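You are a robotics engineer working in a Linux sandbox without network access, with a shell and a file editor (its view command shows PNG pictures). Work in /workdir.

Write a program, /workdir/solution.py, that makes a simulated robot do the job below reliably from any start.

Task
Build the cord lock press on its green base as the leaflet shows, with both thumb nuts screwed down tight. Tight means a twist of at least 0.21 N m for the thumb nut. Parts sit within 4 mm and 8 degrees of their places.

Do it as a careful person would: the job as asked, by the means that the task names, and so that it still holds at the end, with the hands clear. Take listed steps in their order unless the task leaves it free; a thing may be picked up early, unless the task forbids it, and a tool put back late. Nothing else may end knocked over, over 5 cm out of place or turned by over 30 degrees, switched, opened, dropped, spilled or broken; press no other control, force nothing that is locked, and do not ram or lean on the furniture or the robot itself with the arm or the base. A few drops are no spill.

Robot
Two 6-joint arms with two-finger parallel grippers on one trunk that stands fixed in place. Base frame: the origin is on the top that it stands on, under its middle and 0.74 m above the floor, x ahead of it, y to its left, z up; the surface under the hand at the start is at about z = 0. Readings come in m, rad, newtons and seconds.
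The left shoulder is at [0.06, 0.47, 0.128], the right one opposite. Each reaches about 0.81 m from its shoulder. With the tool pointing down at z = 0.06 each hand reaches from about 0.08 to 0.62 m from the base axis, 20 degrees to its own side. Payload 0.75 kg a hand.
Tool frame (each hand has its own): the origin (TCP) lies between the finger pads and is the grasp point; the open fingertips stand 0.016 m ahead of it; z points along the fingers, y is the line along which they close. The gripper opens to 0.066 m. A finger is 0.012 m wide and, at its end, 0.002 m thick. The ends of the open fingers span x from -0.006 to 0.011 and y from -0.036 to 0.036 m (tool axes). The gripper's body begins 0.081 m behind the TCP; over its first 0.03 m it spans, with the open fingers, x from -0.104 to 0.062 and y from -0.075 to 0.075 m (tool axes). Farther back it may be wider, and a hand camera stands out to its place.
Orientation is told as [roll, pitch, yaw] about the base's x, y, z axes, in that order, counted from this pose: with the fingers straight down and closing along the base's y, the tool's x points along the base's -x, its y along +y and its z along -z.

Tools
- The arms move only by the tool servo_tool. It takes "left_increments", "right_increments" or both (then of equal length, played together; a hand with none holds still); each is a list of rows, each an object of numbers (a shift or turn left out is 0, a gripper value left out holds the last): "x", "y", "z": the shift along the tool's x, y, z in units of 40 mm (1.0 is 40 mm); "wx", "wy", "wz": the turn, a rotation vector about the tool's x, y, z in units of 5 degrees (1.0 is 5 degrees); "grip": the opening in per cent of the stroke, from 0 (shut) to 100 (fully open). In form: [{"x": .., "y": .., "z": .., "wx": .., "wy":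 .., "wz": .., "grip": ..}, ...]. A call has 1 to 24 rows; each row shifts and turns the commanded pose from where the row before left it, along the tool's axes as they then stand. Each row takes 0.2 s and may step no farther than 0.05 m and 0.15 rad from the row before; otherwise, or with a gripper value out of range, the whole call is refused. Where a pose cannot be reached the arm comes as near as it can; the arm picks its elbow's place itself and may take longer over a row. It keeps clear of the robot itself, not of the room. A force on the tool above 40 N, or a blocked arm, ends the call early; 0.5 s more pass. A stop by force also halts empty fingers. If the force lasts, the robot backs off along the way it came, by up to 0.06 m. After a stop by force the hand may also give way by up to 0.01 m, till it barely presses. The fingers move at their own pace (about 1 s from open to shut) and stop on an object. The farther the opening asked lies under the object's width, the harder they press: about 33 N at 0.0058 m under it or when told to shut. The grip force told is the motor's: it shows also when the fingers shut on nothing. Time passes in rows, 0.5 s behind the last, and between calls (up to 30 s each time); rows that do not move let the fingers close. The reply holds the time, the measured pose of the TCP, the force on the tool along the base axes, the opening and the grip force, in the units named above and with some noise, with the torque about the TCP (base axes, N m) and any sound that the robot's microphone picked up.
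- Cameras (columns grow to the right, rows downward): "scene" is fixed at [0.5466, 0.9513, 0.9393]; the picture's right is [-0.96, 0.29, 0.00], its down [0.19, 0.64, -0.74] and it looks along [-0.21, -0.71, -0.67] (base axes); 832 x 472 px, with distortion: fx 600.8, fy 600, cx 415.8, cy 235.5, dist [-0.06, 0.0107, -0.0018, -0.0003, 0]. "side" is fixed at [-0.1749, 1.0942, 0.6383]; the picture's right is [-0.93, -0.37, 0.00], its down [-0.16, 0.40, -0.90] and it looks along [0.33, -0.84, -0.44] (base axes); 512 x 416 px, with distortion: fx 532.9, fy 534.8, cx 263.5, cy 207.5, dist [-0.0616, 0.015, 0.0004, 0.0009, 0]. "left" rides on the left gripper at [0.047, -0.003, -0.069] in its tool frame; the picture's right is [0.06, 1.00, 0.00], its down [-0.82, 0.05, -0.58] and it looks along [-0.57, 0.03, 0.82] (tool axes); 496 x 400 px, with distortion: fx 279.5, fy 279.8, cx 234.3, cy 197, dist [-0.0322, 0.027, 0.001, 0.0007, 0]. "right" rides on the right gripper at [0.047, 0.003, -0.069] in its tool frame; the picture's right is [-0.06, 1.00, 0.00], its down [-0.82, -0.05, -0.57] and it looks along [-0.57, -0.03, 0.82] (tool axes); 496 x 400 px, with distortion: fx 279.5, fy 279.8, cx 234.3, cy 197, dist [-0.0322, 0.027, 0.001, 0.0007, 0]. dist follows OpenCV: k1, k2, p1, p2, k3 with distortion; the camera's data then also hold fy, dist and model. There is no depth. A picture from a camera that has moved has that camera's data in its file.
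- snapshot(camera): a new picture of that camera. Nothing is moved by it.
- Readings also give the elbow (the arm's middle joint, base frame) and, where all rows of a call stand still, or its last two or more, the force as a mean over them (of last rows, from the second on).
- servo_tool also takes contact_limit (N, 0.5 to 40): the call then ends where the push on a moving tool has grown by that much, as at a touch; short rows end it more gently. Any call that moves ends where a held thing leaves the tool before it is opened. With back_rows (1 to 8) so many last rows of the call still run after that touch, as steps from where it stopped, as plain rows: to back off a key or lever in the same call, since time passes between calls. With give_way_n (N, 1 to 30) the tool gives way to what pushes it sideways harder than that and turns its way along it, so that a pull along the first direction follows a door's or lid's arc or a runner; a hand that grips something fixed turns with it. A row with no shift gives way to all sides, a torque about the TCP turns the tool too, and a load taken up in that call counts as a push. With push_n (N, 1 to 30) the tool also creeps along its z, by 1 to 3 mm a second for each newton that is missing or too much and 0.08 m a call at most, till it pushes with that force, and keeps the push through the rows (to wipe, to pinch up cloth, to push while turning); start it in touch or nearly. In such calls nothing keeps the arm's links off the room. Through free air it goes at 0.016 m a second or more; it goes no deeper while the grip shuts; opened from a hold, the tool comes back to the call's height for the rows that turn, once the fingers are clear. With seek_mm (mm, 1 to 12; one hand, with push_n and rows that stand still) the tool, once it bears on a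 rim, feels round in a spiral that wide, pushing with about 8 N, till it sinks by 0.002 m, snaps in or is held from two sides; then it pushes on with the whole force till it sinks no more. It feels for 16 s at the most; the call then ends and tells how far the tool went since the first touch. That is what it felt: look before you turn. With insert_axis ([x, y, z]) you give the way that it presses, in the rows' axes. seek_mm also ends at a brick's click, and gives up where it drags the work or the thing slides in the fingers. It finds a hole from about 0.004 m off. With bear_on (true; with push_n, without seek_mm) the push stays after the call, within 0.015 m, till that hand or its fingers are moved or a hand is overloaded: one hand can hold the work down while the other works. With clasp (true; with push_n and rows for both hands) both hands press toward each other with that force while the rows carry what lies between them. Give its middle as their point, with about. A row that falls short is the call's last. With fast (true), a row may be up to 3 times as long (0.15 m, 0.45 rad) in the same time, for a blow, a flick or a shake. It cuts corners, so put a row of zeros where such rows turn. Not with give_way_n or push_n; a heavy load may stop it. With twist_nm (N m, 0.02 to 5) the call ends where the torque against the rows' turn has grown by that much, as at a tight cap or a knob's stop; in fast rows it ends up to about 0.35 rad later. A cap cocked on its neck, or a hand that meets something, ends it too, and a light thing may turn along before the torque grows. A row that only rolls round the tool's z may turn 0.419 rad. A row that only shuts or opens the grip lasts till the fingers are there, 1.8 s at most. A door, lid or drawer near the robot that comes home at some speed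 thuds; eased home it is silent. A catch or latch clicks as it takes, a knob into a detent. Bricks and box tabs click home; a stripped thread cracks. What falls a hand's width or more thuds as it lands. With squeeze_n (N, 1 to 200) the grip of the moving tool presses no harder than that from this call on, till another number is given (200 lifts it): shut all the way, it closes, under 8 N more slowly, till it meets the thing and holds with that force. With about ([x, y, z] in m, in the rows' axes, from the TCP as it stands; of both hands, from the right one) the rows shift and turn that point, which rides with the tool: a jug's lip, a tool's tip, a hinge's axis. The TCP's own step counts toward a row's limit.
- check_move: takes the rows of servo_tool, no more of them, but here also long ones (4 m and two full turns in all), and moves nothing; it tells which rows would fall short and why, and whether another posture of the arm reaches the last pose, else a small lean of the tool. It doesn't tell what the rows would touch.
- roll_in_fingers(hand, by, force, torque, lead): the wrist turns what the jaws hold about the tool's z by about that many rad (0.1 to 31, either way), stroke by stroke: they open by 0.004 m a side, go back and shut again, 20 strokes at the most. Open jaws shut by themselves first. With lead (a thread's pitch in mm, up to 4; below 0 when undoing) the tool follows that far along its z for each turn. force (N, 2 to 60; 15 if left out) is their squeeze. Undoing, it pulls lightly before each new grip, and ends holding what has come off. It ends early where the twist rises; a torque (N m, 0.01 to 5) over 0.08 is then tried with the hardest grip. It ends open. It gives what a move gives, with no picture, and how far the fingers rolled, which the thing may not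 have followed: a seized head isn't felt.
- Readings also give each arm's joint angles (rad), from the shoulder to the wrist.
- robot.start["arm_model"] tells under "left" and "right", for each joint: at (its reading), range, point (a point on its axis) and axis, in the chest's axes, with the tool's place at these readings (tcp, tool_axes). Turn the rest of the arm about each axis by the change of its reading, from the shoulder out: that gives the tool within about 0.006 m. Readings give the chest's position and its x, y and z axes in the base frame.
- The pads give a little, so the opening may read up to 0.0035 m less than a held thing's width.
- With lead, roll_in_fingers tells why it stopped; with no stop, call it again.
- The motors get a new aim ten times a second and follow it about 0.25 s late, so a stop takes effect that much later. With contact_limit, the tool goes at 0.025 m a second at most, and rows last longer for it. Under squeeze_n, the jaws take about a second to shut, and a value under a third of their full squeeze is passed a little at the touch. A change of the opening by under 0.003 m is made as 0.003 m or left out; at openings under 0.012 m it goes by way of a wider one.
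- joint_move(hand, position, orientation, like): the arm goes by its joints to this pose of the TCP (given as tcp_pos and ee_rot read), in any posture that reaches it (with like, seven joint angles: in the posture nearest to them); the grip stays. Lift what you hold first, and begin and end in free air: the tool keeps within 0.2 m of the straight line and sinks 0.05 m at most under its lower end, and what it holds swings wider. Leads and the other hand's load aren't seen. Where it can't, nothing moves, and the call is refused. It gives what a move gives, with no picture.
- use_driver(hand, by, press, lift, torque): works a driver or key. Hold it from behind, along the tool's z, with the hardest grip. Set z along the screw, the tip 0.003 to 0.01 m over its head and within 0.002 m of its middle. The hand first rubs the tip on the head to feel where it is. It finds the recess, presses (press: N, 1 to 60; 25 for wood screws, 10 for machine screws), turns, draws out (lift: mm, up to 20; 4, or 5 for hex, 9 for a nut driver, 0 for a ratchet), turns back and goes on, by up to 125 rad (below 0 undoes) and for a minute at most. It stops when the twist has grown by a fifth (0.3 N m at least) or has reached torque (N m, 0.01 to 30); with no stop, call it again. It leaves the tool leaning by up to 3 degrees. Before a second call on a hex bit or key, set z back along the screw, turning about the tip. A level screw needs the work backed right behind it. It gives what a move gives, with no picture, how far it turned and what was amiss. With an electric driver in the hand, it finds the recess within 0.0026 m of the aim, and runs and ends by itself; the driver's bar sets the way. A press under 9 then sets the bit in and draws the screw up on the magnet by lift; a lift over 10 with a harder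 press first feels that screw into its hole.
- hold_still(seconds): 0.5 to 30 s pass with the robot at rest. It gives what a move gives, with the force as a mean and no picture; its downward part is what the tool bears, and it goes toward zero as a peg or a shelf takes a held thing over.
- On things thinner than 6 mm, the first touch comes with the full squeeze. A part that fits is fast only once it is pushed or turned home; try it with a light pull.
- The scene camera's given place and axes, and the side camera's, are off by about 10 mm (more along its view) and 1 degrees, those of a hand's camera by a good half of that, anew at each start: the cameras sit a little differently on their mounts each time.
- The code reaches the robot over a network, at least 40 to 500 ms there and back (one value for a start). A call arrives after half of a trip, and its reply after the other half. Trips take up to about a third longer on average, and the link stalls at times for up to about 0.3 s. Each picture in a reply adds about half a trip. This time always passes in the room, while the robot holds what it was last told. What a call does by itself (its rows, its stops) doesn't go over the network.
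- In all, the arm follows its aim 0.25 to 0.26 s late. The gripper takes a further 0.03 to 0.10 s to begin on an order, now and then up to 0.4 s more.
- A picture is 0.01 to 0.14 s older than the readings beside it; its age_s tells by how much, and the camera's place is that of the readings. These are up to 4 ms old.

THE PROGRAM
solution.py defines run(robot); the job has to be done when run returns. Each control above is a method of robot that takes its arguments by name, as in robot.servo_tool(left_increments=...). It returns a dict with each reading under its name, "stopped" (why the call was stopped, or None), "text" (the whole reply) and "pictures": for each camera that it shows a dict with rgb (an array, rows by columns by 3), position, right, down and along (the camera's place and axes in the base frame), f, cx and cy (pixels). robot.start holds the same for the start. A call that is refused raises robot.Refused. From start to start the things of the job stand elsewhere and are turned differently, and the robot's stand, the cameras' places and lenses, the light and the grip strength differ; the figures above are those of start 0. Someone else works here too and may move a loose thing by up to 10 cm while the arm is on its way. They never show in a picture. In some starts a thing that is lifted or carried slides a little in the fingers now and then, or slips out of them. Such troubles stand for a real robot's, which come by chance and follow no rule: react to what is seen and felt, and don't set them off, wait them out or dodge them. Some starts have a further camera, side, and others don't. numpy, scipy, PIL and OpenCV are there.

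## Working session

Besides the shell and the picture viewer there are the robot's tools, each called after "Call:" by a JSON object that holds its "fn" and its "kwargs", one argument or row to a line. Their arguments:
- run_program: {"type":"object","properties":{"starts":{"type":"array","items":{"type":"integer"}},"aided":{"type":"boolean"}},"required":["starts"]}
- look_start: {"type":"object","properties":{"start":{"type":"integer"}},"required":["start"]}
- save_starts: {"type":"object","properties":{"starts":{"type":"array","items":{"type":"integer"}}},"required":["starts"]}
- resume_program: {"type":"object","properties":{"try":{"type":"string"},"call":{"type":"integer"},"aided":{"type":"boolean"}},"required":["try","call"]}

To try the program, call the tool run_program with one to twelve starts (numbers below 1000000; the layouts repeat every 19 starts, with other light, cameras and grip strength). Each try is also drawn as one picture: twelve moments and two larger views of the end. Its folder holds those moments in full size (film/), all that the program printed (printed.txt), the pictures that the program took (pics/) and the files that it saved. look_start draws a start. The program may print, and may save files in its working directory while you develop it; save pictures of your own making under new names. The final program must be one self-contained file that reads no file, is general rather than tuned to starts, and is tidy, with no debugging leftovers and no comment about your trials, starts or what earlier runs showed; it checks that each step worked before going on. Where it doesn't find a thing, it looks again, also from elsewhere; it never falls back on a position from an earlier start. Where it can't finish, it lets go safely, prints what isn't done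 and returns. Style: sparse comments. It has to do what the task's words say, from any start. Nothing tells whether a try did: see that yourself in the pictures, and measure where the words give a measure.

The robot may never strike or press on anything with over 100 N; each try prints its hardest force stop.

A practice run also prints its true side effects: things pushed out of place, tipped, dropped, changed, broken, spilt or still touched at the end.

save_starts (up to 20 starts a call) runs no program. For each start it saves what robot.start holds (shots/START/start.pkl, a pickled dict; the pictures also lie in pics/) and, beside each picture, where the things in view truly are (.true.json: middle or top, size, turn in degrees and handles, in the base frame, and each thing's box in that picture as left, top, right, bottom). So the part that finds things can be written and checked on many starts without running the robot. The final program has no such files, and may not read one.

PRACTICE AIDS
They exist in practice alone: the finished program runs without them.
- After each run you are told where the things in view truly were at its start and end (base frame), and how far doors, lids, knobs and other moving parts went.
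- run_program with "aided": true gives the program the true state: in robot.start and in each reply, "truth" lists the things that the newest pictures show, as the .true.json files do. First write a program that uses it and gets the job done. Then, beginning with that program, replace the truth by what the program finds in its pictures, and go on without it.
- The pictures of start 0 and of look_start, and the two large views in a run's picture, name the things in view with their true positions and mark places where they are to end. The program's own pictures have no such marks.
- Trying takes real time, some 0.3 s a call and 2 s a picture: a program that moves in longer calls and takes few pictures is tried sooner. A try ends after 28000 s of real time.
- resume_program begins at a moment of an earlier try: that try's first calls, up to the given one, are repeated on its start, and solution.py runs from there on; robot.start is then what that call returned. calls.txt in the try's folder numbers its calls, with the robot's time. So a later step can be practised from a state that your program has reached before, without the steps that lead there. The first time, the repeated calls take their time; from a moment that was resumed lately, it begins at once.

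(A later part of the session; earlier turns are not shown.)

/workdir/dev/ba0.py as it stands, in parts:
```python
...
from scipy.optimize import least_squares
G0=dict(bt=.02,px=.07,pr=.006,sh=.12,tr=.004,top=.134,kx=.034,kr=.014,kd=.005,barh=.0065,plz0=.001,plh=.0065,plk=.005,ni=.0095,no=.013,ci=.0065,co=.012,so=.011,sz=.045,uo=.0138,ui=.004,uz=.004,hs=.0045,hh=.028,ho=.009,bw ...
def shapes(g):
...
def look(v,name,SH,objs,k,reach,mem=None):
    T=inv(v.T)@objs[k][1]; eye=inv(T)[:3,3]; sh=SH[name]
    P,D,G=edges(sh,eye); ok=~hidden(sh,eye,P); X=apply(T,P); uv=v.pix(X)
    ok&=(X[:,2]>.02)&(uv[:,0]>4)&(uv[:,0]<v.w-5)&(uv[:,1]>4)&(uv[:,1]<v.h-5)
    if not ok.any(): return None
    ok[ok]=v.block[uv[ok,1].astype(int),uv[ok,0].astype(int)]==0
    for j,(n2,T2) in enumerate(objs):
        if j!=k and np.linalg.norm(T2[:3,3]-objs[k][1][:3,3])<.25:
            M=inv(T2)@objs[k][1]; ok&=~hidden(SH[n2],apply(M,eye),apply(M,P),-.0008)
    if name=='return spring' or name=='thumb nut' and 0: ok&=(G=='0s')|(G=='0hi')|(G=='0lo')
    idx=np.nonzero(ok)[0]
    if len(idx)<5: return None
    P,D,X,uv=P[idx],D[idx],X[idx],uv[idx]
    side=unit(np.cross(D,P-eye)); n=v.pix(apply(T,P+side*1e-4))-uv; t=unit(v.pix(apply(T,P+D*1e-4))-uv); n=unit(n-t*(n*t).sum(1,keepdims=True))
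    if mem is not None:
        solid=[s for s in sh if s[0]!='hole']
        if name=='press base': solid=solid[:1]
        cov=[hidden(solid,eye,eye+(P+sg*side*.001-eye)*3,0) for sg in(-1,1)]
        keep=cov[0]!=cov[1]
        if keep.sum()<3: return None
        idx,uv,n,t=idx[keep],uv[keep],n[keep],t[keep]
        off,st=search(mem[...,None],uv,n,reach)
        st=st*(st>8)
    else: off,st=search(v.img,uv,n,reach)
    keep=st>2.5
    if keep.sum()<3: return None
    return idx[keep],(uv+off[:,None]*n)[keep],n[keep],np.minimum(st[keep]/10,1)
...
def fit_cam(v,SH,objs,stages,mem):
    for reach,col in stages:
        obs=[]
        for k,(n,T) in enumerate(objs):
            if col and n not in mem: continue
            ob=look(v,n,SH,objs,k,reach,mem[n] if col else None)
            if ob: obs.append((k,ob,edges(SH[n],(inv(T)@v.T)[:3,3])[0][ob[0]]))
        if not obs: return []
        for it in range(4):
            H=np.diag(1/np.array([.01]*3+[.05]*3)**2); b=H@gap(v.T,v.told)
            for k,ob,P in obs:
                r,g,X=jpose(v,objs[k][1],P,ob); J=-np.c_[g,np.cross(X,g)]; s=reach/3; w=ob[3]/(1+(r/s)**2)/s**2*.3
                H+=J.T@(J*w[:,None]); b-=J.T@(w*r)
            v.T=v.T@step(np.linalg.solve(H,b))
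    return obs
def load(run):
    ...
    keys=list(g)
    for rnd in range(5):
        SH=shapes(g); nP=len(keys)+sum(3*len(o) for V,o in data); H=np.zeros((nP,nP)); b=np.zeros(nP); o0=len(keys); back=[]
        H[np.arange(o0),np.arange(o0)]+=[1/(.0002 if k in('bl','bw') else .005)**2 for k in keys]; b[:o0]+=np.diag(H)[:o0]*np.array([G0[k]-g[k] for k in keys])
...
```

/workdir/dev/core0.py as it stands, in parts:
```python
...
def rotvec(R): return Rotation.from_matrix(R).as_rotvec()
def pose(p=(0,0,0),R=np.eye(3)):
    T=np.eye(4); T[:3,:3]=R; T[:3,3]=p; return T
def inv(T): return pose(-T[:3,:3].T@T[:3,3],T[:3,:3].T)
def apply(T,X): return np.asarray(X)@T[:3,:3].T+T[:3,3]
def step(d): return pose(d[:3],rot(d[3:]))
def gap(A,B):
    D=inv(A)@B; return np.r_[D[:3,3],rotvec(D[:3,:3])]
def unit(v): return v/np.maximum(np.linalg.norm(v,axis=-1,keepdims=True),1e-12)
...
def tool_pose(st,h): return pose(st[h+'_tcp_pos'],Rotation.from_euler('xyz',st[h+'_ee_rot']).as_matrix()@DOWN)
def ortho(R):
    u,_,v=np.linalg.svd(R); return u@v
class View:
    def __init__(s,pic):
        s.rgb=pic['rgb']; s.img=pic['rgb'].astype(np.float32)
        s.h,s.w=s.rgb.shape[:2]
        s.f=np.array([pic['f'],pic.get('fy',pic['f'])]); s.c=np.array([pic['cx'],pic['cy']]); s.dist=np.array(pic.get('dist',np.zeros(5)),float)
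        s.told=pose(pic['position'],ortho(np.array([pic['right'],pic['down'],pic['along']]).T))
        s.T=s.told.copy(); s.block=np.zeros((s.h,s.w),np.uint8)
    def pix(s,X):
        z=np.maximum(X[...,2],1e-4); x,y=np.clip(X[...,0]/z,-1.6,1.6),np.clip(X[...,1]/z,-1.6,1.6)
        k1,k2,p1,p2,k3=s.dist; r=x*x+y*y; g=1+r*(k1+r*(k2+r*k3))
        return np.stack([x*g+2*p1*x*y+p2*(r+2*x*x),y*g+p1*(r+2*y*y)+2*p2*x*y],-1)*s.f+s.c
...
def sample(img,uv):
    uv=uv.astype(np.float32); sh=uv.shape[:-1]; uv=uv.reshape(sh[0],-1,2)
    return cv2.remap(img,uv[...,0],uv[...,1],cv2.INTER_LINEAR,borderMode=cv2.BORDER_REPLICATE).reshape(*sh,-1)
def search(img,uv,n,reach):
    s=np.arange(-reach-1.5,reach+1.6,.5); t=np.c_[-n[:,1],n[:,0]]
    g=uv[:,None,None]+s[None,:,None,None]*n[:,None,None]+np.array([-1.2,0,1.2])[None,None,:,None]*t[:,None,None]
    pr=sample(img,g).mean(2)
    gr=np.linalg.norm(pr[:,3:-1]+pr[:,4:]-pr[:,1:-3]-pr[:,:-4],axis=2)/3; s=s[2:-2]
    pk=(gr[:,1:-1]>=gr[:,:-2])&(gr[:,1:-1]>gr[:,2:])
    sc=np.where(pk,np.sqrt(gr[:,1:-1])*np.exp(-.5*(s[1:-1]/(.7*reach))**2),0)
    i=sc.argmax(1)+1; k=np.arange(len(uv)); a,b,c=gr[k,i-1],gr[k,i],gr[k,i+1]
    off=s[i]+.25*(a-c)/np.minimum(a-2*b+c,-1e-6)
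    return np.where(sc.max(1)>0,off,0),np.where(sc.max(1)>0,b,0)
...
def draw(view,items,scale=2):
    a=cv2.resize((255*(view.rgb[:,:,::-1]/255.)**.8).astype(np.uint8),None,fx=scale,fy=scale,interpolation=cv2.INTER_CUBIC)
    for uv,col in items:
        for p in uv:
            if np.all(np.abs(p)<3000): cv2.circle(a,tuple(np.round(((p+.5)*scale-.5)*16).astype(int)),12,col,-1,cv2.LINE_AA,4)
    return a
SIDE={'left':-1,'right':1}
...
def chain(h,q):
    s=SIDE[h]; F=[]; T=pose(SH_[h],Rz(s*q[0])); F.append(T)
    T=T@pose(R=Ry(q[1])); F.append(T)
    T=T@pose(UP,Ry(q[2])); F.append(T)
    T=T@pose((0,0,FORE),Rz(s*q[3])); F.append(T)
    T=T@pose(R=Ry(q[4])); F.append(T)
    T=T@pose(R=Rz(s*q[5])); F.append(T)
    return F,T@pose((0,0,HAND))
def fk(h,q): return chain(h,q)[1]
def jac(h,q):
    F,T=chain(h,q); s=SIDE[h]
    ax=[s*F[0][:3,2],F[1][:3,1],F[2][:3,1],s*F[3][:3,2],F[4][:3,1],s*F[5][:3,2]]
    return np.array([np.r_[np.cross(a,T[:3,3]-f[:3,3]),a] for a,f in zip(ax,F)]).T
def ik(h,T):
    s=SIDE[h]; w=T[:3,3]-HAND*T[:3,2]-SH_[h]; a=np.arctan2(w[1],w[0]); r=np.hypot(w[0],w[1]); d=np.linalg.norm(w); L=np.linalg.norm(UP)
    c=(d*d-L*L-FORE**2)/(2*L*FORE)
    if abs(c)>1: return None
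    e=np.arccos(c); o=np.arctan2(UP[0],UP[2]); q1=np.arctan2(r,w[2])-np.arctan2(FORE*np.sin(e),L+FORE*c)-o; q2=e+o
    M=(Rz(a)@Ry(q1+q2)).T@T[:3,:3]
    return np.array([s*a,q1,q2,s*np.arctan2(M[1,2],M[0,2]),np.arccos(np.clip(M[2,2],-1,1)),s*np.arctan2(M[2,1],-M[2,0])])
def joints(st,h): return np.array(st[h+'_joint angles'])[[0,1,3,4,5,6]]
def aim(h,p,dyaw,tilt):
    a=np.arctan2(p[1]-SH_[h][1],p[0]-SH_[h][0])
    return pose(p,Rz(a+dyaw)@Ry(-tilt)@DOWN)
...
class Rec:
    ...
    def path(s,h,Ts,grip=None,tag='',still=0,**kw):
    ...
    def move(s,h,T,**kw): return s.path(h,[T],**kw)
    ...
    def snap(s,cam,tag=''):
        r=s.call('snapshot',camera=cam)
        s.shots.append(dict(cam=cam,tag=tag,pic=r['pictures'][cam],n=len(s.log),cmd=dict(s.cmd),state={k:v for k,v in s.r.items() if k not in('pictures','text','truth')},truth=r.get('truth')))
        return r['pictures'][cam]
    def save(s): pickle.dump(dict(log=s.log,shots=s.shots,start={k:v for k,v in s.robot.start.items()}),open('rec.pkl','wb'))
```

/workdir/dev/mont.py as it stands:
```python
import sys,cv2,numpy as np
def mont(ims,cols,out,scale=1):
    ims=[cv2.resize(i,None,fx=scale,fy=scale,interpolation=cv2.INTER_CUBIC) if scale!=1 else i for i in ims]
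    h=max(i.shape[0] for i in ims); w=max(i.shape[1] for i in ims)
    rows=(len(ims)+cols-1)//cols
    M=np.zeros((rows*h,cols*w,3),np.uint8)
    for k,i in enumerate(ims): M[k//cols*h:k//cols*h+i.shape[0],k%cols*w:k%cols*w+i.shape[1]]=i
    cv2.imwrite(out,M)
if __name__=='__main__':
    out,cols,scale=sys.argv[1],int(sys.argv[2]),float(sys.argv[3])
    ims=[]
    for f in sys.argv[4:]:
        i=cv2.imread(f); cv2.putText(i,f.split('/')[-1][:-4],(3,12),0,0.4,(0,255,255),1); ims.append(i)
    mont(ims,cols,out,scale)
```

View /workdir/dev/v.png

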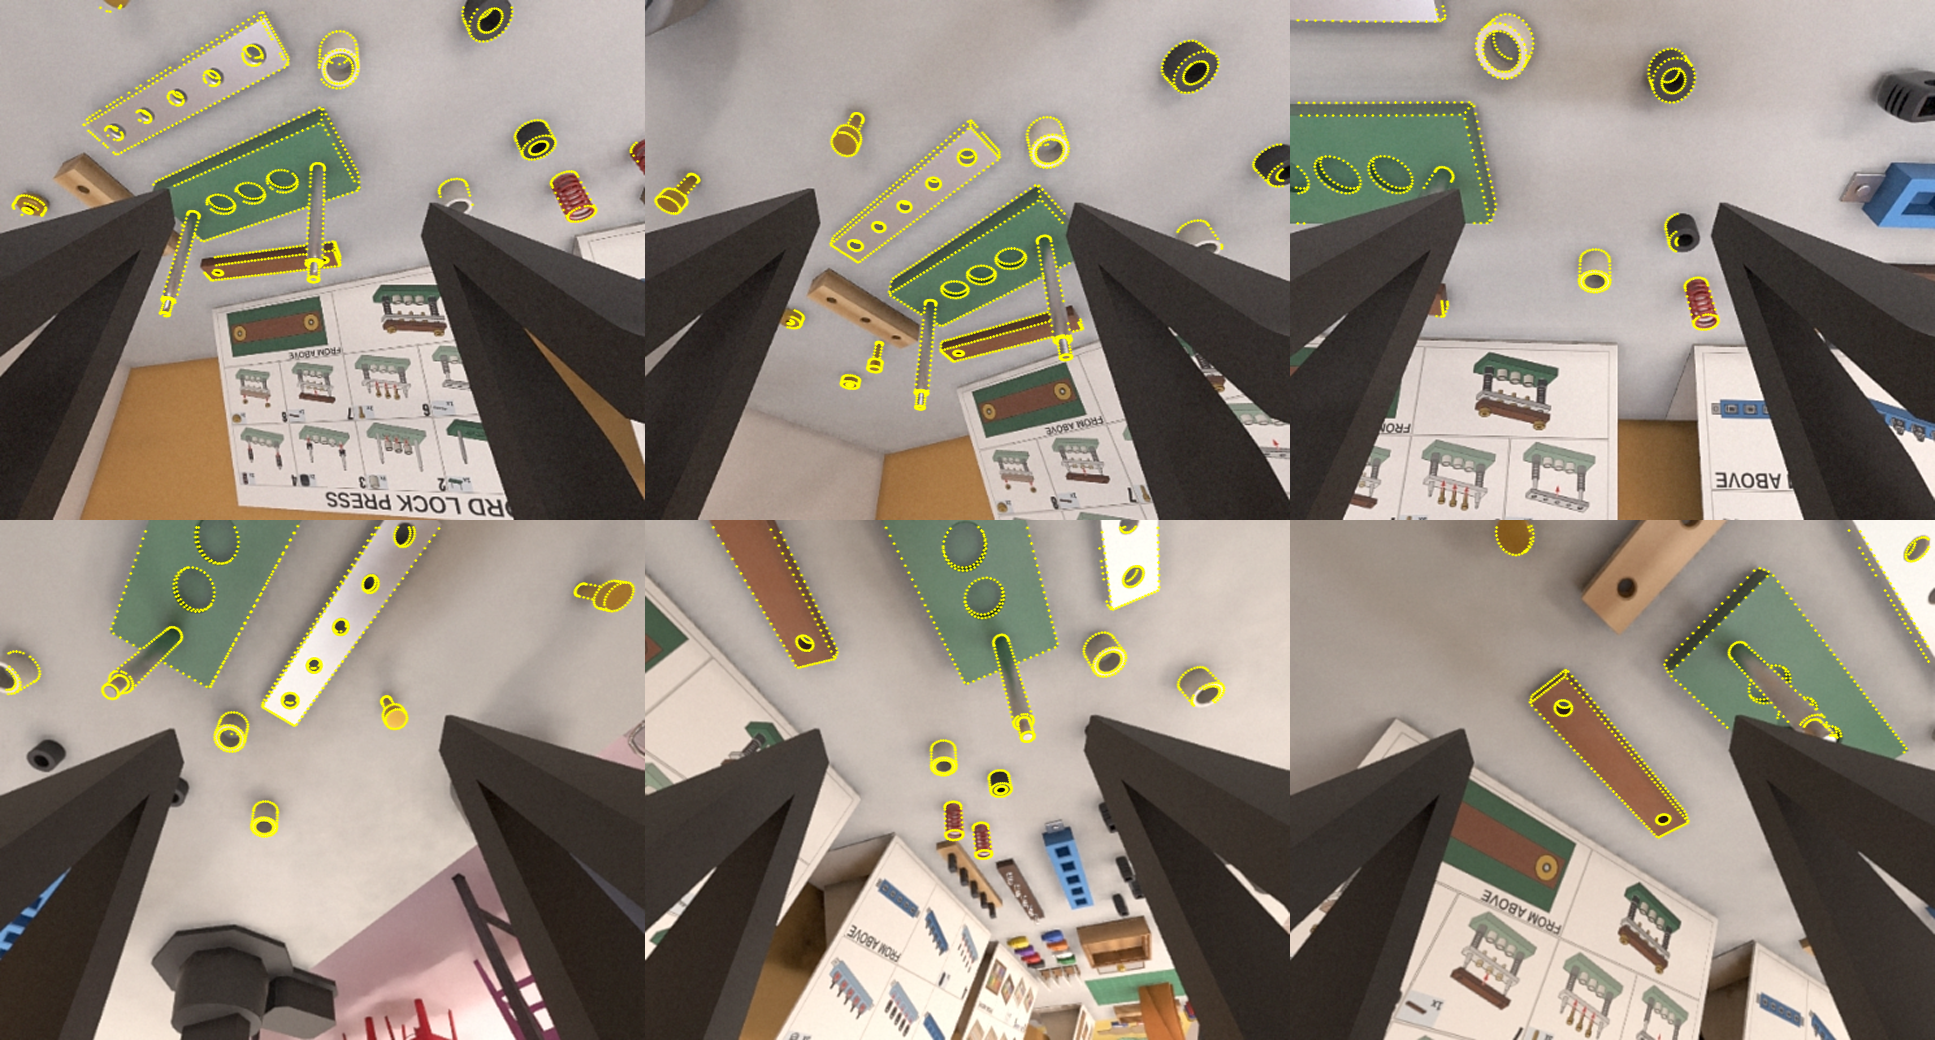

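```bash
cd /workdir/dev; python3 - <<'E'
s=open('core0.py').read()
s=s.replace("""    pr=sample(img,g).mean(2)
    gr=np.linalg.norm(pr[:,3:-1]+pr[:,4:]-pr[:,1:-3]-pr[:,:-4],axis=2)/3; s=s[2:-2]
""","""    pr=sample(img,g).mean(2)
    gr=np.linalg.norm(pr[:,3:-1]+pr[:,4:]-pr[:,1:-3]-pr[:,:-4],axis=2)/3; s=s[2:-2]
    if img.shape[2]==3: gr=gr/(2.2*(pr.mean((1,2))[:,None]+1e-3)**(1.2/2.2))*255
""").replace("s.img=pic['rgb'].astype(np.float32)","s.img=pic['rgb'].astype(np.float32); s.lin=(s.img/255)**2.2")
open('core0.py','w').write(s)
s=open('ba0.py').read()
s=s.replace("search(v.img,","search(v.lin,").replace("bt=.02,px=.07,","bt=.022,px=.072,").replace("kx=.034,kr=.014,kd=.005","kx=.036,kr=.014,kd=.008").replace("sh=.12,","sh=.122,").replace("plh=.0065,plk=.005","plh=.007,plk=.006").replace("so=.011,sz=.045","so=.0105,sz=.043").replace("range(5):\n        SH","range(4):\n        SH")
open('ba0.py','w').write(s)
E
export OMP_NUM_THREADS=1; time python3 ba0.py 004_start0 004_start3 004_start8
cat > t4.py <<'E'
from core0 import *
np.set_printoptions(precision=1,suppress=True,linewidth=170,formatter={'float':lambda x:'%6.1f'%x})
D=pickle.load(open('poses.pkl','rb'))
for run in D:
  for h in SIDE:
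    V=[v for v in run if v['h']==h and v['rms']<.45]
    M=[inv(tool_pose(v['state'],h))@v['told'] for v in V]; Mm=M[0]@step(np.mean([gap(M[0],m) for m in M],0))
    A=[];y=[];W=[]
    for v in V:
        Tt=v['told']@inv(Mm); q=ik(h,Tt); J=jac(h,q); Rc=v['told'][:3,:3]; r=v['told'][:3,3]-Tt[:3,3]
        Jc=np.vstack([Rc.T@(J[:3]+np.cross(J[3:].T,r).T),Rc.T@J[3:]])
        F,T=chain(h,q)
        # gravity lever arms about each joint
        ms=[(1,apply(F[1],(.03,0,.2)),.8),(2,apply(F[2],(0,0,.1)),.32),(3,apply(F[3],(0,0,-.05)),.41),(4,apply(F[4],(0,0,.04)),.11),(5,apply(F[5],(-.03,0,.09)),.75)]
        tau=np.zeros(6)
        for j in range(6):
            for k,c,m in ms:
                if k>=j: tau[j]+=J[3:,j]@np.cross(c-F[j][:3,3],(0,0,-9.81*m))
        v['tau']=tau; v['q']=q; v['Jc']=Jc; v['e']=gap(v['told'],v['T']); v['fr']=ik(h,v['cmd'][h])-q
    for name,f in [('mount',lambda v:np.eye(6)),('+off',lambda v:np.c_[np.eye(6),v['Jc'][:,:5]]),('+sag',lambda v:np.c_[np.eye(6),v['Jc'][:,:5],(v['Jc']*v['tau'])[:,1:]])]:
        A=np.vstack([f(v) for v in V]); y=np.hstack([v['e'] for v in V]); w=np.tile([1/.001]*3+[1/.004]*3,len(V))
        x=np.linalg.lstsq(np.vstack([A*w[:,None],np.eye(A.shape[1])/.05]),np.r_[y*w,np.zeros(A.shape[1])],rcond=None)[0]; r=(y-A@x).reshape(-1,6)
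        print(h,len(V),name,'rms',r.std(0)*1e3,'x',x*1e3)
    if run is D[0]:
        for v,rr in zip(V,r): print('    ',np.linalg.solve(v['Jc'],v['e']-x[:6])*1e3,'tau',v['tau'],'fr',v['fr']*1e3)
E
python3 t4.py
```

```text
0 153 {'bt': 21.78, 'px': 72.09, 'pr': 5.92, 'sh': 122.1, 'tr': 3.92, 'top': 133.96, 'kx': 36.02, 'kr': 14.12, 'kd': 7.81, 'barh': 6.61, 'plz0': 0.18, 'plh': 7.17, 'plk': 6.09, 'ni': 9.59, 'no': 12.82, 'ci': 6.73, 'co': 11.95, 'so': 10.54, 'sz': 42.96, 'uo': 13.76, 'ui': 4.26, 'uz': 3.75, 'hs': 4.47, 'hh': 28.03, 'ho': 8.92, 'bw': 40.03, 'bl': 95.0, 'plt': 10.81, 'bart': 13.86} 0.3423299172346016
1 153 {'bt': 21.7, 'px': 72.11, 'pr': 5.89, 'sh': 122.18, 'tr': 3.88, 'top': 133.89, 'kx': 36.02, 'kr': 14.18, 'kd': 7.75, 'barh': 6.64, 'plz0': -0.26, 'plh': 7.22, 'plk': 6.1, 'ni': 9.61, 'no': 12.77, 'ci': 6.8, 'co': 11.93, 'so': 10.58, 'sz': 42.89, 'uo': 13.74, 'ui': 4.38, 'uz': 3.54, 'hs': 4.46, 'hh': 27.98, 'ho': 8.9, 'bw': 40.04, 'bl': 94.97, 'plt': 10.76, 'bart': 13.82} 0.2630526988708836
2 153 {'bt': 21.69, 'px': 72.12, 'pr': 5.89, 'sh': 122.24, 'tr': 3.88, 'top': 133.84, 'kx': 36.03, 'kr': 14.21, 'kd': 7.83, 'barh': 6.65, 'plz0': -0.49, 'plh': 7.23, 'plk': 6.1, 'ni': 9.62, 'no': 12.77, 'ci': 6.83, 'co': 11.93, 'so': 10.6, 'sz': 42.86, 'uo': 13.74, 'ui': 4.43, 'uz': 3.43, 'hs': 4.44, 'hh': 27.94, 'ho': 8.89, 'bw': 40.04, 'bl': 94.96, 'plt': 10.74, 'bart': 13.81} 0.23395462504700537
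3 153 {'bt': 21.69, 'px': 72.13, 'pr': 5.9, 'sh': 122.3, 'tr': 3.88, 'top': 133.81, 'kx': 36.03, 'kr': 14.23, 'kd': 7.87, 'barh': 6.65, 'plz0': -0.61, 'plh': 7.23, 'plk': 6.09, 'ni': 9.62, 'no': 12.77, 'ci': 6.84, 'co': 11.93, 'so': 10.62, 'sz': 42.83, 'uo': 13.73, 'ui': 4.45, 'uz': 3.35, 'hs': 4.43, 'hh': 27.91, 'ho': 8.88, 'bw': 40.04, 'bl': 94.95, 'plt': 10.73, 'bart': 13.81} 0.22848677391255304
left 26 mount rms [   1.6    0.9    0.5   15.3    6.3    4.5] x [   4.2   -4.8    5.5   -3.4    3.7   30.1]
left 26 +off rms [   0.7    0.5    0.3    1.8    1.9    1.0] x [   4.3   -4.5    3.0    2.1   -5.5   10.3    9.2    4.4   -0.1  -26.4   -9.0]
left 26 +sag rms [   0.7    0.5    0.3    1.8    1.9    1.1] x [   4.3   -4.5    2.8    3.3   -5.5   10.3    9.2    5.5   -8.3  -26.6   -8.9   -0.1    2.1   -3.6   -6.7   -6.0]
     [   7.3    7.1   -5.7  -24.5   -6.8   -1.6] tau [   0.0    8.0    4.0    0.1    0.2   -0.0] fr [   4.8   -4.5  -28.3   -1.8    8.0    4.6]
     [  11.3    4.3    3.3  -25.1  -13.2   -0.7] tau [   0.0    3.8    3.9   -0.4    0.1    0.0] fr [  -4.1  -18.3    1.0    2.9    2.9   -6.2]
     [   7.7    4.4    1.4  -26.3  -12.3   -1.9] tau [   0.0    6.8    4.0    0.2    0.2   -0.0] fr [   0.7   -6.0  -11.4   -1.4   -7.2    5.4]
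     [  11.1    6.8   -4.7  -28.6   -8.1    2.3] tau [   0.0    8.5    4.0   -0.1    0.3    0.0] fr [  -5.5   -6.6  -25.0    5.7    6.1  -11.4]
     [   9.0    7.0   -4.9  -26.8   -8.1    0.2] tau [   0.0    8.8    4.0    0.2    0.2   -0.0] fr [   5.5   -6.4  -20.1   -3.9    2.4    6.0]
     [   7.4    5.7   -3.4  -24.8   -8.3   -1.4] tau [   0.0    8.6    3.9   -0.0    0.2    0.0] fr [   3.3  -22.5  -26.7    0.4    7.5   -4.4]
     [  10.3    7.1   -4.3  -27.5   -6.2    1.3] tau [   0.0    7.1    4.0    0.1    0.1   -0.0] fr [  -4.2  -23.0   -8.9   -2.1    1.0    4.5]
     [   9.1    3.1    3.3  -26.5  -12.1   -0.5] tau [   0.0    3.9    4.2   -0.1    0.3    0.0] fr [ -13.1  -13.8   -3.6    2.8   -1.0  -11.1]
     [   9.6    6.7   -3.0  -26.6   -9.1    0.7] tau [   0.0    6.7    4.3   -0.1    0.4    0.0] fr [  -0.7    0.2  -34.4    2.6    7.7  -10.3]
     [   7.3    4.3    2.1  -25.3  -13.3   -1.6] tau [   0.0    5.9    4.1    0.1    0.3   -0.0] fr [  -4.1  -20.2   -3.6   -0.7   -1.1    3.7]
     [  12.0    3.8    0.9  -29.2  -11.4    3.8] tau [   0.0    6.3    4.3   -0.1    0.4    0.0] fr [  -3.9   -1.2  -31.0    4.5    7.1   -9.1]
     [   8.9    3.5    0.8  -25.7  -11.3   -0.5] tau [   0.0    6.6    4.1   -0.0    0.3    0.0] fr [   1.9   -2.5  -23.1   -1.4    1.4    2.9]
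     [   8.0    3.2    1.8  -25.7  -10.8   -1.2] tau [   0.0    5.8    4.1    0.1    0.2   -0.0] fr [   3.2  -22.8   -4.5   -5.9   -1.3    4.3]
     [   8.4    3.0    2.6  -24.8  -11.5   -1.6] tau [   0.0    6.9    3.9   -0.3    0.1    0.0] fr [  -6.8   -2.9  -24.0    4.0    4.6  -13.2]
     [   6.1    2.5    2.8  -24.0  -11.8   -3.2] tau [   0.0    6.4    4.0   -0.1    0.2    0.0] fr [   4.1  -12.7   -7.6    1.3   -5.2    4.8]
     [   8.4    5.2    1.3  -26.2  -12.3   -0.1] tau [   0.0    5.1    4.2    0.0    0.5   -0.0] fr [  -9.2  -19.8   -3.3   -1.1   -5.9   -1.1]
     [   7.5    2.8    4.7  -23.9  -16.2   -3.5] tau [   0.0    3.0    4.2   -0.2    0.4    0.0] fr [ -15.1  -12.7   -3.8    5.9    6.1  -16.9]
     [   7.9    6.2   -2.2  -24.7   -8.7   -1.6] tau [   0.0    6.6    4.2   -0.2    0.4    0.0] fr [  -0.4    0.2  -21.9    0.7   -0.9    2.0]
     [  17.0    8.3   -5.8  -37.4   -6.2    8.4] tau [   0.0    8.0    4.0    0.2    0.1   -0.0] fr [  -4.8   -5.4  -23.9   -0.3    1.1    5.2]
     [   8.1    6.0   -1.4  -27.4   -9.5   -1.0] tau [   0.0    5.9    4.1    0.4    0.2   -0.0] fr [  -1.7  -24.1   -1.2   -4.2   -6.8   -2.1]
     [  12.2    5.8   -3.9  -30.3   -7.0    3.6] tau [   0.0    8.2    4.0    0.0    0.2   -0.0] fr [  -5.0   -9.4  -17.2    1.9   -0.5   -6.4]
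     [   9.8    4.8    0.0  -26.3   -9.6   -0.4] tau [   0.0    6.7    4.0   -0.3    0.2    0.0] fr [   0.0  -27.4    1.5    6.8   -1.4  -13.2]
     [   8.2    4.1    1.9  -26.2  -11.0   -0.6] tau [   0.0    3.9    4.1    0.2    0.2   -0.0] fr [   3.7  -14.3  -10.9   -3.5   11.0   -0.7]
     [   6.6    4.1    0.0  -24.0   -9.2   -2.4] tau [   0.0    6.2    4.0    0.2    0.1   -0.0] fr [  -8.5   -6.1  -17.1    2.0    0.3   -2.5]
     [   8.9    4.8   -0.2  -26.5   -9.0    0.1] tau [   0.0    5.4    4.1    0.1    0.2   -0.0] fr [  -7.6  -21.2   -6.2    1.1    0.4  -11.1]
     [   6.9   11.1  -10.2  -24.9   -2.6   -2.6] tau [   0.0    6.8    4.0   -0.2    0.1    0.0] fr [   1.5   -5.0  -18.4    0.1   -1.4  -16.7]
right 26 mount rms [   0.9    1.6    1.0   13.2    6.7    4.8] x [   0.0    0.2   -9.0    9.2    2.0   14.2]
right 26 +off rms [   0.7    0.5    0.5    1.4    1.4    0.8] x [   1.6    0.5   -8.0    1.4   -1.9   -3.5  -11.9    1.6   -2.7   19.1   13.2]
right 26 +sag rms [   0.7    0.5    0.5    1.3    1.4    0.8] x [   1.6    0.5   -8.3    2.6   -2.0   -3.7  -12.0    3.8    7.1   19.1   13.0   -0.3   -2.3   -3.6   -6.3   -6.9]
     [ -12.1   -0.8    0.1   19.8   10.8   -0.5] tau [   0.0    6.9    4.1   -0.1    0.2    0.0] fr [   1.4   -2.0  -26.6    1.0    2.2   -3.8]
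     [ -12.1    1.4   -2.2   19.3   11.6   -0.1] tau [   0.0    7.0    3.9   -0.2    0.1    0.0] fr [  -3.7   -7.7  -15.3   -3.9   -1.4   -8.4]
     [ -12.1    1.9   -2.4   18.0   12.5    0.3] tau [   0.0    7.1    4.0    0.1    0.2   -0.0] fr [   1.0  -18.9   -3.2    1.6   -0.3   -0.6]
     [ -14.6   -1.3    0.1   19.6   11.5   -3.6] tau [   0.0    5.6    4.0    0.0    0.2   -0.0] fr [   3.3  -27.1   -1.0   -1.1    4.0   -9.5]
     [ -13.8    1.5   -1.7   20.0   11.0   -2.3] tau [   0.0    5.5    4.1   -0.1    0.3    0.0] fr [  -2.1  -16.8   -6.8   -0.2   -5.6   -4.6]
     [ -13.6    3.1   -0.2   22.0    8.4   -3.0] tau [   0.0    6.1    4.1   -0.3    0.2    0.0] fr [  -2.4  -12.9   -5.9    4.0   -4.8   -7.2]
     [ -11.6    4.7   -7.2   18.7   15.2    0.1] tau [   0.0    7.8    4.0    0.2    0.2   -0.0] fr [   3.3   -6.9  -19.2   -5.3    4.1    3.3]
     [ -13.8    1.3   -2.0   19.5   10.4   -0.2] tau [   0.0    6.5    4.0    0.4    0.2   -0.0] fr [   3.9  -27.9   -2.4   -3.7    0.1    8.0]
     [ -13.8    6.1   -3.0   21.4   11.5   -4.7] tau [   0.0    3.6    4.0   -0.4    0.1    0.0] fr [  -2.8  -12.9   -0.9    3.6   -2.0   -5.9]
     [ -11.1    2.3   -3.6   19.9   13.5    0.7] tau [   0.0    6.5    3.9   -0.4    0.1    0.0] fr [   3.1   -4.2  -24.2   -5.1    8.3   -2.7]
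     [ -10.5    3.2   -4.5   20.7   13.1    1.0] tau [   0.0    8.2    4.0   -0.3    0.2    0.0] fr [   0.5  -11.3  -14.2   -1.2   -1.5    3.9]
     [ -11.1    3.4   -3.0   20.2   13.8    0.4] tau [   0.0    5.5    3.9   -0.5    0.1    0.0] fr [  -5.4  -25.1   -6.1    6.0    3.8  -10.1]
     [ -13.0   -0.1    0.2   19.9    9.2   -1.3] tau [   0.0    4.9    4.2    0.0    0.4   -0.0] fr [   1.1  -17.6  -13.4    0.6   -0.8   -0.8]
     [  -9.7   -7.3   11.2   18.3    3.9    2.7] tau [   0.0    8.4    4.0   -0.1    0.2    0.0] fr [   5.4  -11.1  -16.7   -3.7    5.8   -1.6]
     [ -11.5    3.1   -3.3   18.8   10.5    0.0] tau [   0.0    6.8    4.1   -0.0    0.3    0.0] fr [   0.4  -33.0   -1.7    3.4   -1.5    4.1]
     [ -12.4    8.2  -12.0   18.5   18.9    0.3] tau [   0.0    6.6    4.0    0.2    0.2   -0.0] fr [   1.9  -22.7  -12.4   -0.7   -4.2    1.7]
     [ -14.2    0.9   -0.7   20.2    9.6   -2.3] tau [   0.0    4.8    4.2    0.2    0.3   -0.0] fr [   5.2  -16.2   -5.9   -4.3   -3.2    0.8]
     [ -13.7   -1.3    0.8   20.3   10.9   -2.0] tau [   0.0    5.2    4.1   -0.2    0.2    0.0] fr [  -1.0   -8.0  -13.9   -2.0   -3.0   -3.0]
     [ -10.6   20.0  -35.5   17.3   31.3    1.8] tau [   0.0    8.4    3.8    0.1    0.2   -0.0] fr [  -7.7   -7.1  -19.7    1.6    2.1    2.8]
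     [  -9.8   -6.6   10.6   17.6    3.8    2.1] tau [   0.0    8.6    4.0   -0.0    0.2    0.0] fr [  -0.2   -8.6   -8.9   -2.4   -3.3   -9.0]
     [ -12.4    0.8   -1.7   21.7   10.0   -1.1] tau [   0.0    7.6    4.3    0.1    0.4   -0.0] fr [  -6.0  -30.1   -2.7   -1.0   -8.2    2.6]
     [ -12.2    4.7   -7.1   18.9   15.3    0.0] tau [   0.0    7.6    4.0    0.2    0.2   -0.0] fr [  -1.8  -10.0   -9.4   -3.5   -7.9    4.9]
     [ -12.9    4.2   -3.4   20.9   10.2   -1.4] tau [   0.0    6.0    4.1   -0.2    0.3    0.0] fr [  -2.7  -25.0   -3.9   -1.3   -1.8   -5.8]
     [ -14.5   -0.6    0.1   19.6   10.4   -2.9] tau [   0.0    5.5    4.0    0.3    0.2   -0.0] fr [   4.6   -3.6   -2.9   -8.0   -3.5    5.7]
     [ -11.2    1.2   -1.8   19.3   10.6    0.9] tau [   0.0    8.1    4.1    0.0    0.3   -0.0] fr [   0.7   -2.7  -23.2    2.3   -1.5   -1.2]
     [ -12.2    0.2   -2.9   19.5   13.7    0.4] tau [   0.0    6.9    4.1   -0.1    0.3    0.0] fr [   0.3  -33.7    8.6    0.7   -9.2   -6.4]
left 26 mount rms [   0.8    1.0    0.7   25.2   12.1    8.4] x [  -2.9   -2.9    7.0  -10.1  -17.2  -18.9]
left 26 +off rms [   0.5    0.8    0.6    1.4    1.6    1.0] x [  -2.8   -1.9    6.4   -2.9   -1.3   11.1  -12.9   -2.9    8.1   44.3   -6.7]
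left 26 +sag rms [   0.5    0.7    0.6    1.3    1.6    1.1] x [  -2.8   -2.0    6.4   -2.2   -1.2   11.1  -12.9   -7.6    2.2   44.3   -6.2    0.6    1.5   -1.7   -4.3    3.6]
right 25 mount rms [   2.7    3.9    3.2    9.6   22.3   15.2] x [ -12.6    0.2  -10.4   30.3   13.0    1.8]
right 25 +off rms [   1.9    1.3    1.4    1.3    3.6    3.3] x [  -7.8    0.8   -9.1   -0.4   29.3   -7.4  -17.1    8.3   -9.5    0.7   43.1]
right 25 +sag rms [   1.9    1.0    1.3    2.3    3.6    3.2] x [  -7.7    0.9  -10.0    0.1   29.1   -8.1  -17.5   19.6  -37.9    1.1   43.5   -1.6    7.1   -4.8  -11.6  -13.2]
left 24 mount rms [   1.8    2.2    1.4   21.0    9.5    7.3] x [   0.4   -0.5   -4.0    9.1   41.6 -100.7]
left 24 +off rms [   0.7    0.8    0.9    2.2    2.0    1.9] x [  -1.9   -1.0   -0.2   -1.5   43.9  -67.8  -19.6   -6.5   -0.7   34.6   17.9]
left 24 +sag rms [   0.7    0.8    0.9    2.3    2.0    1.8] x [  -2.0   -1.1    0.2   -2.1   44.0  -67.4  -19.8  -10.7    5.4   34.8   18.5    0.6   -1.6    2.2    3.4   -2.4]
right 26 mount rms [   0.8    1.3    1.4    2.6    4.9    2.9] x [  -1.5   -3.1    1.5    4.3  -20.4   39.1]
right 26 +off rms [   0.5    0.4    0.7    1.4    1.4    1.4] x [   0.2   -3.9    3.4   -2.0  -16.0   35.2   -5.8   -0.3   -5.8    0.4   14.5]
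right 26 +sag rms [   0.5    0.4    0.7    1.4    1.3    1.3] x [   0.2   -3.8    3.5   -2.9  -15.8   35.3   -5.7    3.5  -10.5    0.3   14.9   -0.5    1.2    3.2    0.7   -0.5]
real	1m38.735s
user	1m37.308s
sys	0m1.184s
```

```bash
cd /workdir
cat > solution.py <<'E'
import sys; sys.path.insert(0,'/workdir/dev')
from core0 import *
def run(robot):
    b=Rec(robot); rng=np.random.default_rng(1)
    park={h:aim(h,np.array([.25,-.36*SIDE[h],.25]),0,0) for h in SIDE}
    for h in SIDE: b.move(h,park[h])
    h='right'; T=aim(h,np.array([.3,-.08,.19]),0,.3); b.move(h,T); q0=ik(h,T)
    band=np.array([5,11,-10,3,4,5])*1e-3
    var={'none':[], 'B':np.linspace(2,.25,8)*(-1)**np.arange(8), 'C':np.repeat(np.linspace(1.4,.5,6)*(-1)**np.arange(6),2),'D':np.linspace(2.5,.3,16)*(-1)**np.arange(16),'E':np.linspace(3.5,.5,7)*(-1)**np.arange(7),'F':np.linspace(1.6,.6,8)*(-1)**np.arange(8)}
    np.set_printoptions(formatter={'float':lambda x:'%6.1f'%x})
    for k,A in var.items():
        E=[]
        for i in range(6):
            sg=np.array([[1,1,1],[-1,-1,-1],[1,-1,1],[-1,1,-1],[1,1,-1],[-1,-1,1]])[i]
            away=fk(h,q0+.03*np.r_[sg,sg])
            r=b.path(h,[away,away,T]+[fk(h,q0+band*a) for a in A]+[T],tag=k)
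            M=tool_pose(r,h); E.append(np.r_[M[:3,3]-T[:3,3],rotvec(M[:3,:3]@T[:3,:3].T),ik(h,M)-q0]*1e3)
        print(k,'mean',np.mean(E,0),'\n   std',np.std(E,0))
    b.move(h,park[h])
    # portraits of the right hand
    def lookat(h,eye,tgt):
        z=unit(np.array(tgt)-eye); x=unit(np.cross((0,0,1.),z)); y=np.cross(z,x)
        M=pose((.047,-.003,-.069),ortho(np.array([[.06,.998,0],[-.817,.049,-.575],[-.574,.034,.818]]).T))
        return pose(eye,np.c_[x,y,z])@inv(M)
    P=np.array([.27,-.1,.2])
    L=lookat('left',np.array([.2,.16,.33]),P+(0,0,.14)); print(ik('left',L))
    b.move('left',L,grip=100)
    for yaw,tilt,g in [(-1.0,0,100),(-1.0,0,40),(.55,0,100),(.55,0,40),(2.1,0,40),(-2.55,0,40),(1.3,0,40),(-.2,0,40),(.3,1.0,40),(.3,1.0,100)]:
        T=aim('right',P+(0,0,.06*(tilt>0)),yaw,tilt)
        if yaw==-2.55: b.move('right',aim('right',P,0,0))
        if yaw==1.3: b.move('right',aim('right',P,0,0))
        b.move('right',T,grip=g,still=3); b.snap('left','hand')
    b.snap('scene')
    b.save()
E
```

```text
(no output)
```

Call:
{"fn": "run_program", "kwargs": {
  "starts": [8],
  "aided": true
}}

```text
start 8: the program ran to its end; ended at 188 s after 64 calls; force stops 0; side effects: none; picture: runs/005_start8/film.png
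truly, at the start (base frame, m): press base middle [0.332, -0.018, 0.067], turned -88.0 degrees; press nest middle [0.254, 0.103, 0.013], turned -112.0 degrees; brass punch middle [0.155, 0.005, 0.019], turned 31.0 degrees; press nest middle [0.423, 0.157, 0.013], turned -52.0 degrees; brass punch middle [0.094, -0.149, 0.019], turned 96.0 degrees; press nest middle [0.175, 0.173, 0.013], turned -119.0 degrees; brass punch middle [0.378, -0.233, 0.019], turned -75.0 degrees; stop collar middle [0.381, 0.224, 0.01], turned -142.0 degrees; return spring middle [0.451, 0.252, 0.023], turned -104.0 degrees; stop collar middle [0.267, 0.196, 0.01], turned -6.0 degrees; return spring middle [0.433, 0.31, 0.023], turned 92.0 degrees; punch plate middle [0.23, -0.022, 0.006], turned -88.0 degrees; palm bar middle [0.459, -0.075, 0.007], turned 80.0 degrees; thumb nut middle [0.262, -0.264, 0.007], turned 137.0 degrees; thumb nut middle [0.42, -0.351, 0.007], turned 115.0 degrees; punch holder middle [0.31, -0.17, 0.012], turned 0.0 degrees
truly, at the end (base frame, m): press base middle [0.332, -0.018, 0.067], turned -88.0 degrees; press nest middle [0.254, 0.103, 0.013], turned -112.0 degrees; brass punch middle [0.155, 0.005, 0.019], turned 31.0 degrees; press nest middle [0.423, 0.157, 0.013], turned -52.0 degrees; brass punch middle [0.094, -0.149, 0.019], turned 96.0 degrees; press nest middle [0.175, 0.173, 0.013], turned -119.0 degrees; brass punch middle [0.378, -0.233, 0.019], turned -75.0 degrees; stop collar middle [0.381, 0.224, 0.01], turned -142.0 degrees; return spring middle [0.451, 0.252, 0.023], turned -104.0 degrees; stop collar middle [0.267, 0.196, 0.01], turned -6.0 degrees; return spring middle [0.433, 0.31, 0.023], turned 92.0 degrees; punch plate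 middle [0.23, -0.022, 0.006], turned -88.0 degrees; palm bar middle [0.459, -0.075, 0.007], turned 80.0 degrees; thumb nut middle [0.262, -0.264, 0.007], turned 137.0 degrees; thumb nut middle [0.42, -0.351, 0.007], turned 115.0 degrees; punch holder middle [0.31, -0.17, 0.012], turned 0.0 degrees
none mean [  -0.4   -0.3   -2.1   -6.0   -1.2   -0.6    2.5    2.0    3.6   -5.3   -1.1    3.9] 
   std [   2.2    1.5    5.1   12.0    8.5    5.0    3.6   11.7    7.2    3.2    3.7    5.1]
B mean [  -1.0   -0.3   -3.5   -6.2    3.0    2.0    1.9    3.1    6.2   -0.6   -2.4   -0.1] 
   std [   0.5    0.7    0.3    3.2    1.7    2.0    0.6    1.9    1.8    1.0    3.6    2.5]
C mean [  -0.4   -1.4   -2.5   -4.6    1.4    0.6   -0.4   -0.9    8.6   -1.0   -3.1   -0.9] 
   std [   0.4    0.4    0.8    2.0    1.7    2.0    0.8    1.2    3.0    2.0    2.3    2.7]
D mean [  -1.4   -1.6   -3.0   -5.3    2.9    3.3    0.7   -1.9   11.5    0.5   -3.6   -2.8] 
   std [   0.5    0.3    0.9    1.5    1.7    2.3    0.7    1.1    2.6    1.1    1.9    2.3]
E mean [  -2.1   -1.9   -3.8   -7.1    2.8    1.6    2.4   -3.0   15.3   -1.6   -4.7    1.1] 
   std [   0.7    0.3    0.5    1.5    2.4    1.7    1.6    1.6    2.1    2.1    2.5    1.7]
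F mean [  -3.6   -1.1   -4.4   -7.5    3.4    4.7    6.0   -2.5   16.4   -1.4   -5.8    1.5] 
   std [   0.5    0.7    1.5    4.2    1.0    0.9    1.0    3.7    2.5    1.6    1.4    0.9]
[   1.1   -0.3    1.9    0.3    0.6   -0.4]
```

```bash
cd /workdir/dev; cat > t5.py <<'E'
from core0 import *
from mont import mont
d=pickle.load(open('/workdir/runs/005_start8/rec.pkl','rb'))
cal={'left':np.array([-1.9,-1.0,-0.2,-1.5,43.9,-67.8,-19.6,-6.5,-0.7,34.6,17.9])*1e-3,'right':np.array([0.2,-3.9,3.4,-2.0,-16.0,35.2,-5.8,-0.3,-5.8,0.4,14.5])*1e-3}
out=[]
for sh in d['shots'][:10]:
    v=View(sh['pic']); Tl=tool_pose(sh['state'],'left'); M=inv(Tl)@v.told
    v.T=fk('left',ik('left',Tl)+np.r_[cal['left'][6:],0])@M@step(cal['left'][:6])
    Tr=fk('right',joints(sh['state'],'right')+np.r_[cal['right'][6:],-.035])
    T=inv(v.T)@Tr; it=[]
    # grid in the plane most square to the view
    e=inv(T)[:3,3]; ax=0 if abs(e[0])<abs(e[1]) else 1
    P=[]
    for a in np.arange(-.12,.121,.02):
        for z in np.arange(-.2,.021,.02):
            p=np.zeros(3); p[ax]=a; p[2]=z; P.append(p)
    P=np.array(P)
    v.rgb=(255*(v.rgb/255.)**.7).astype(np.uint8)
    a=draw(v,[(v.pix(apply(T,P)),(255,0,0)),(v.pix(apply(T,P[(np.abs(P[:,ax])<1e-6)|(np.abs(P[:,2])<1e-6)])),(0,0,255))],2)
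    cv2.putText(a,'axis %d eye %s'%(ax,np.round(e,2)),(5,20),0,.6,(0,0,255),1)
    out.append(cv2.rotate(a,cv2.ROTATE_180)[100:,150:850])
mont([out[i] for i in (0,1,3,4,5,8)],3,'v.png',.95)
E
python3 t5.py
```

```text
(no output)
```

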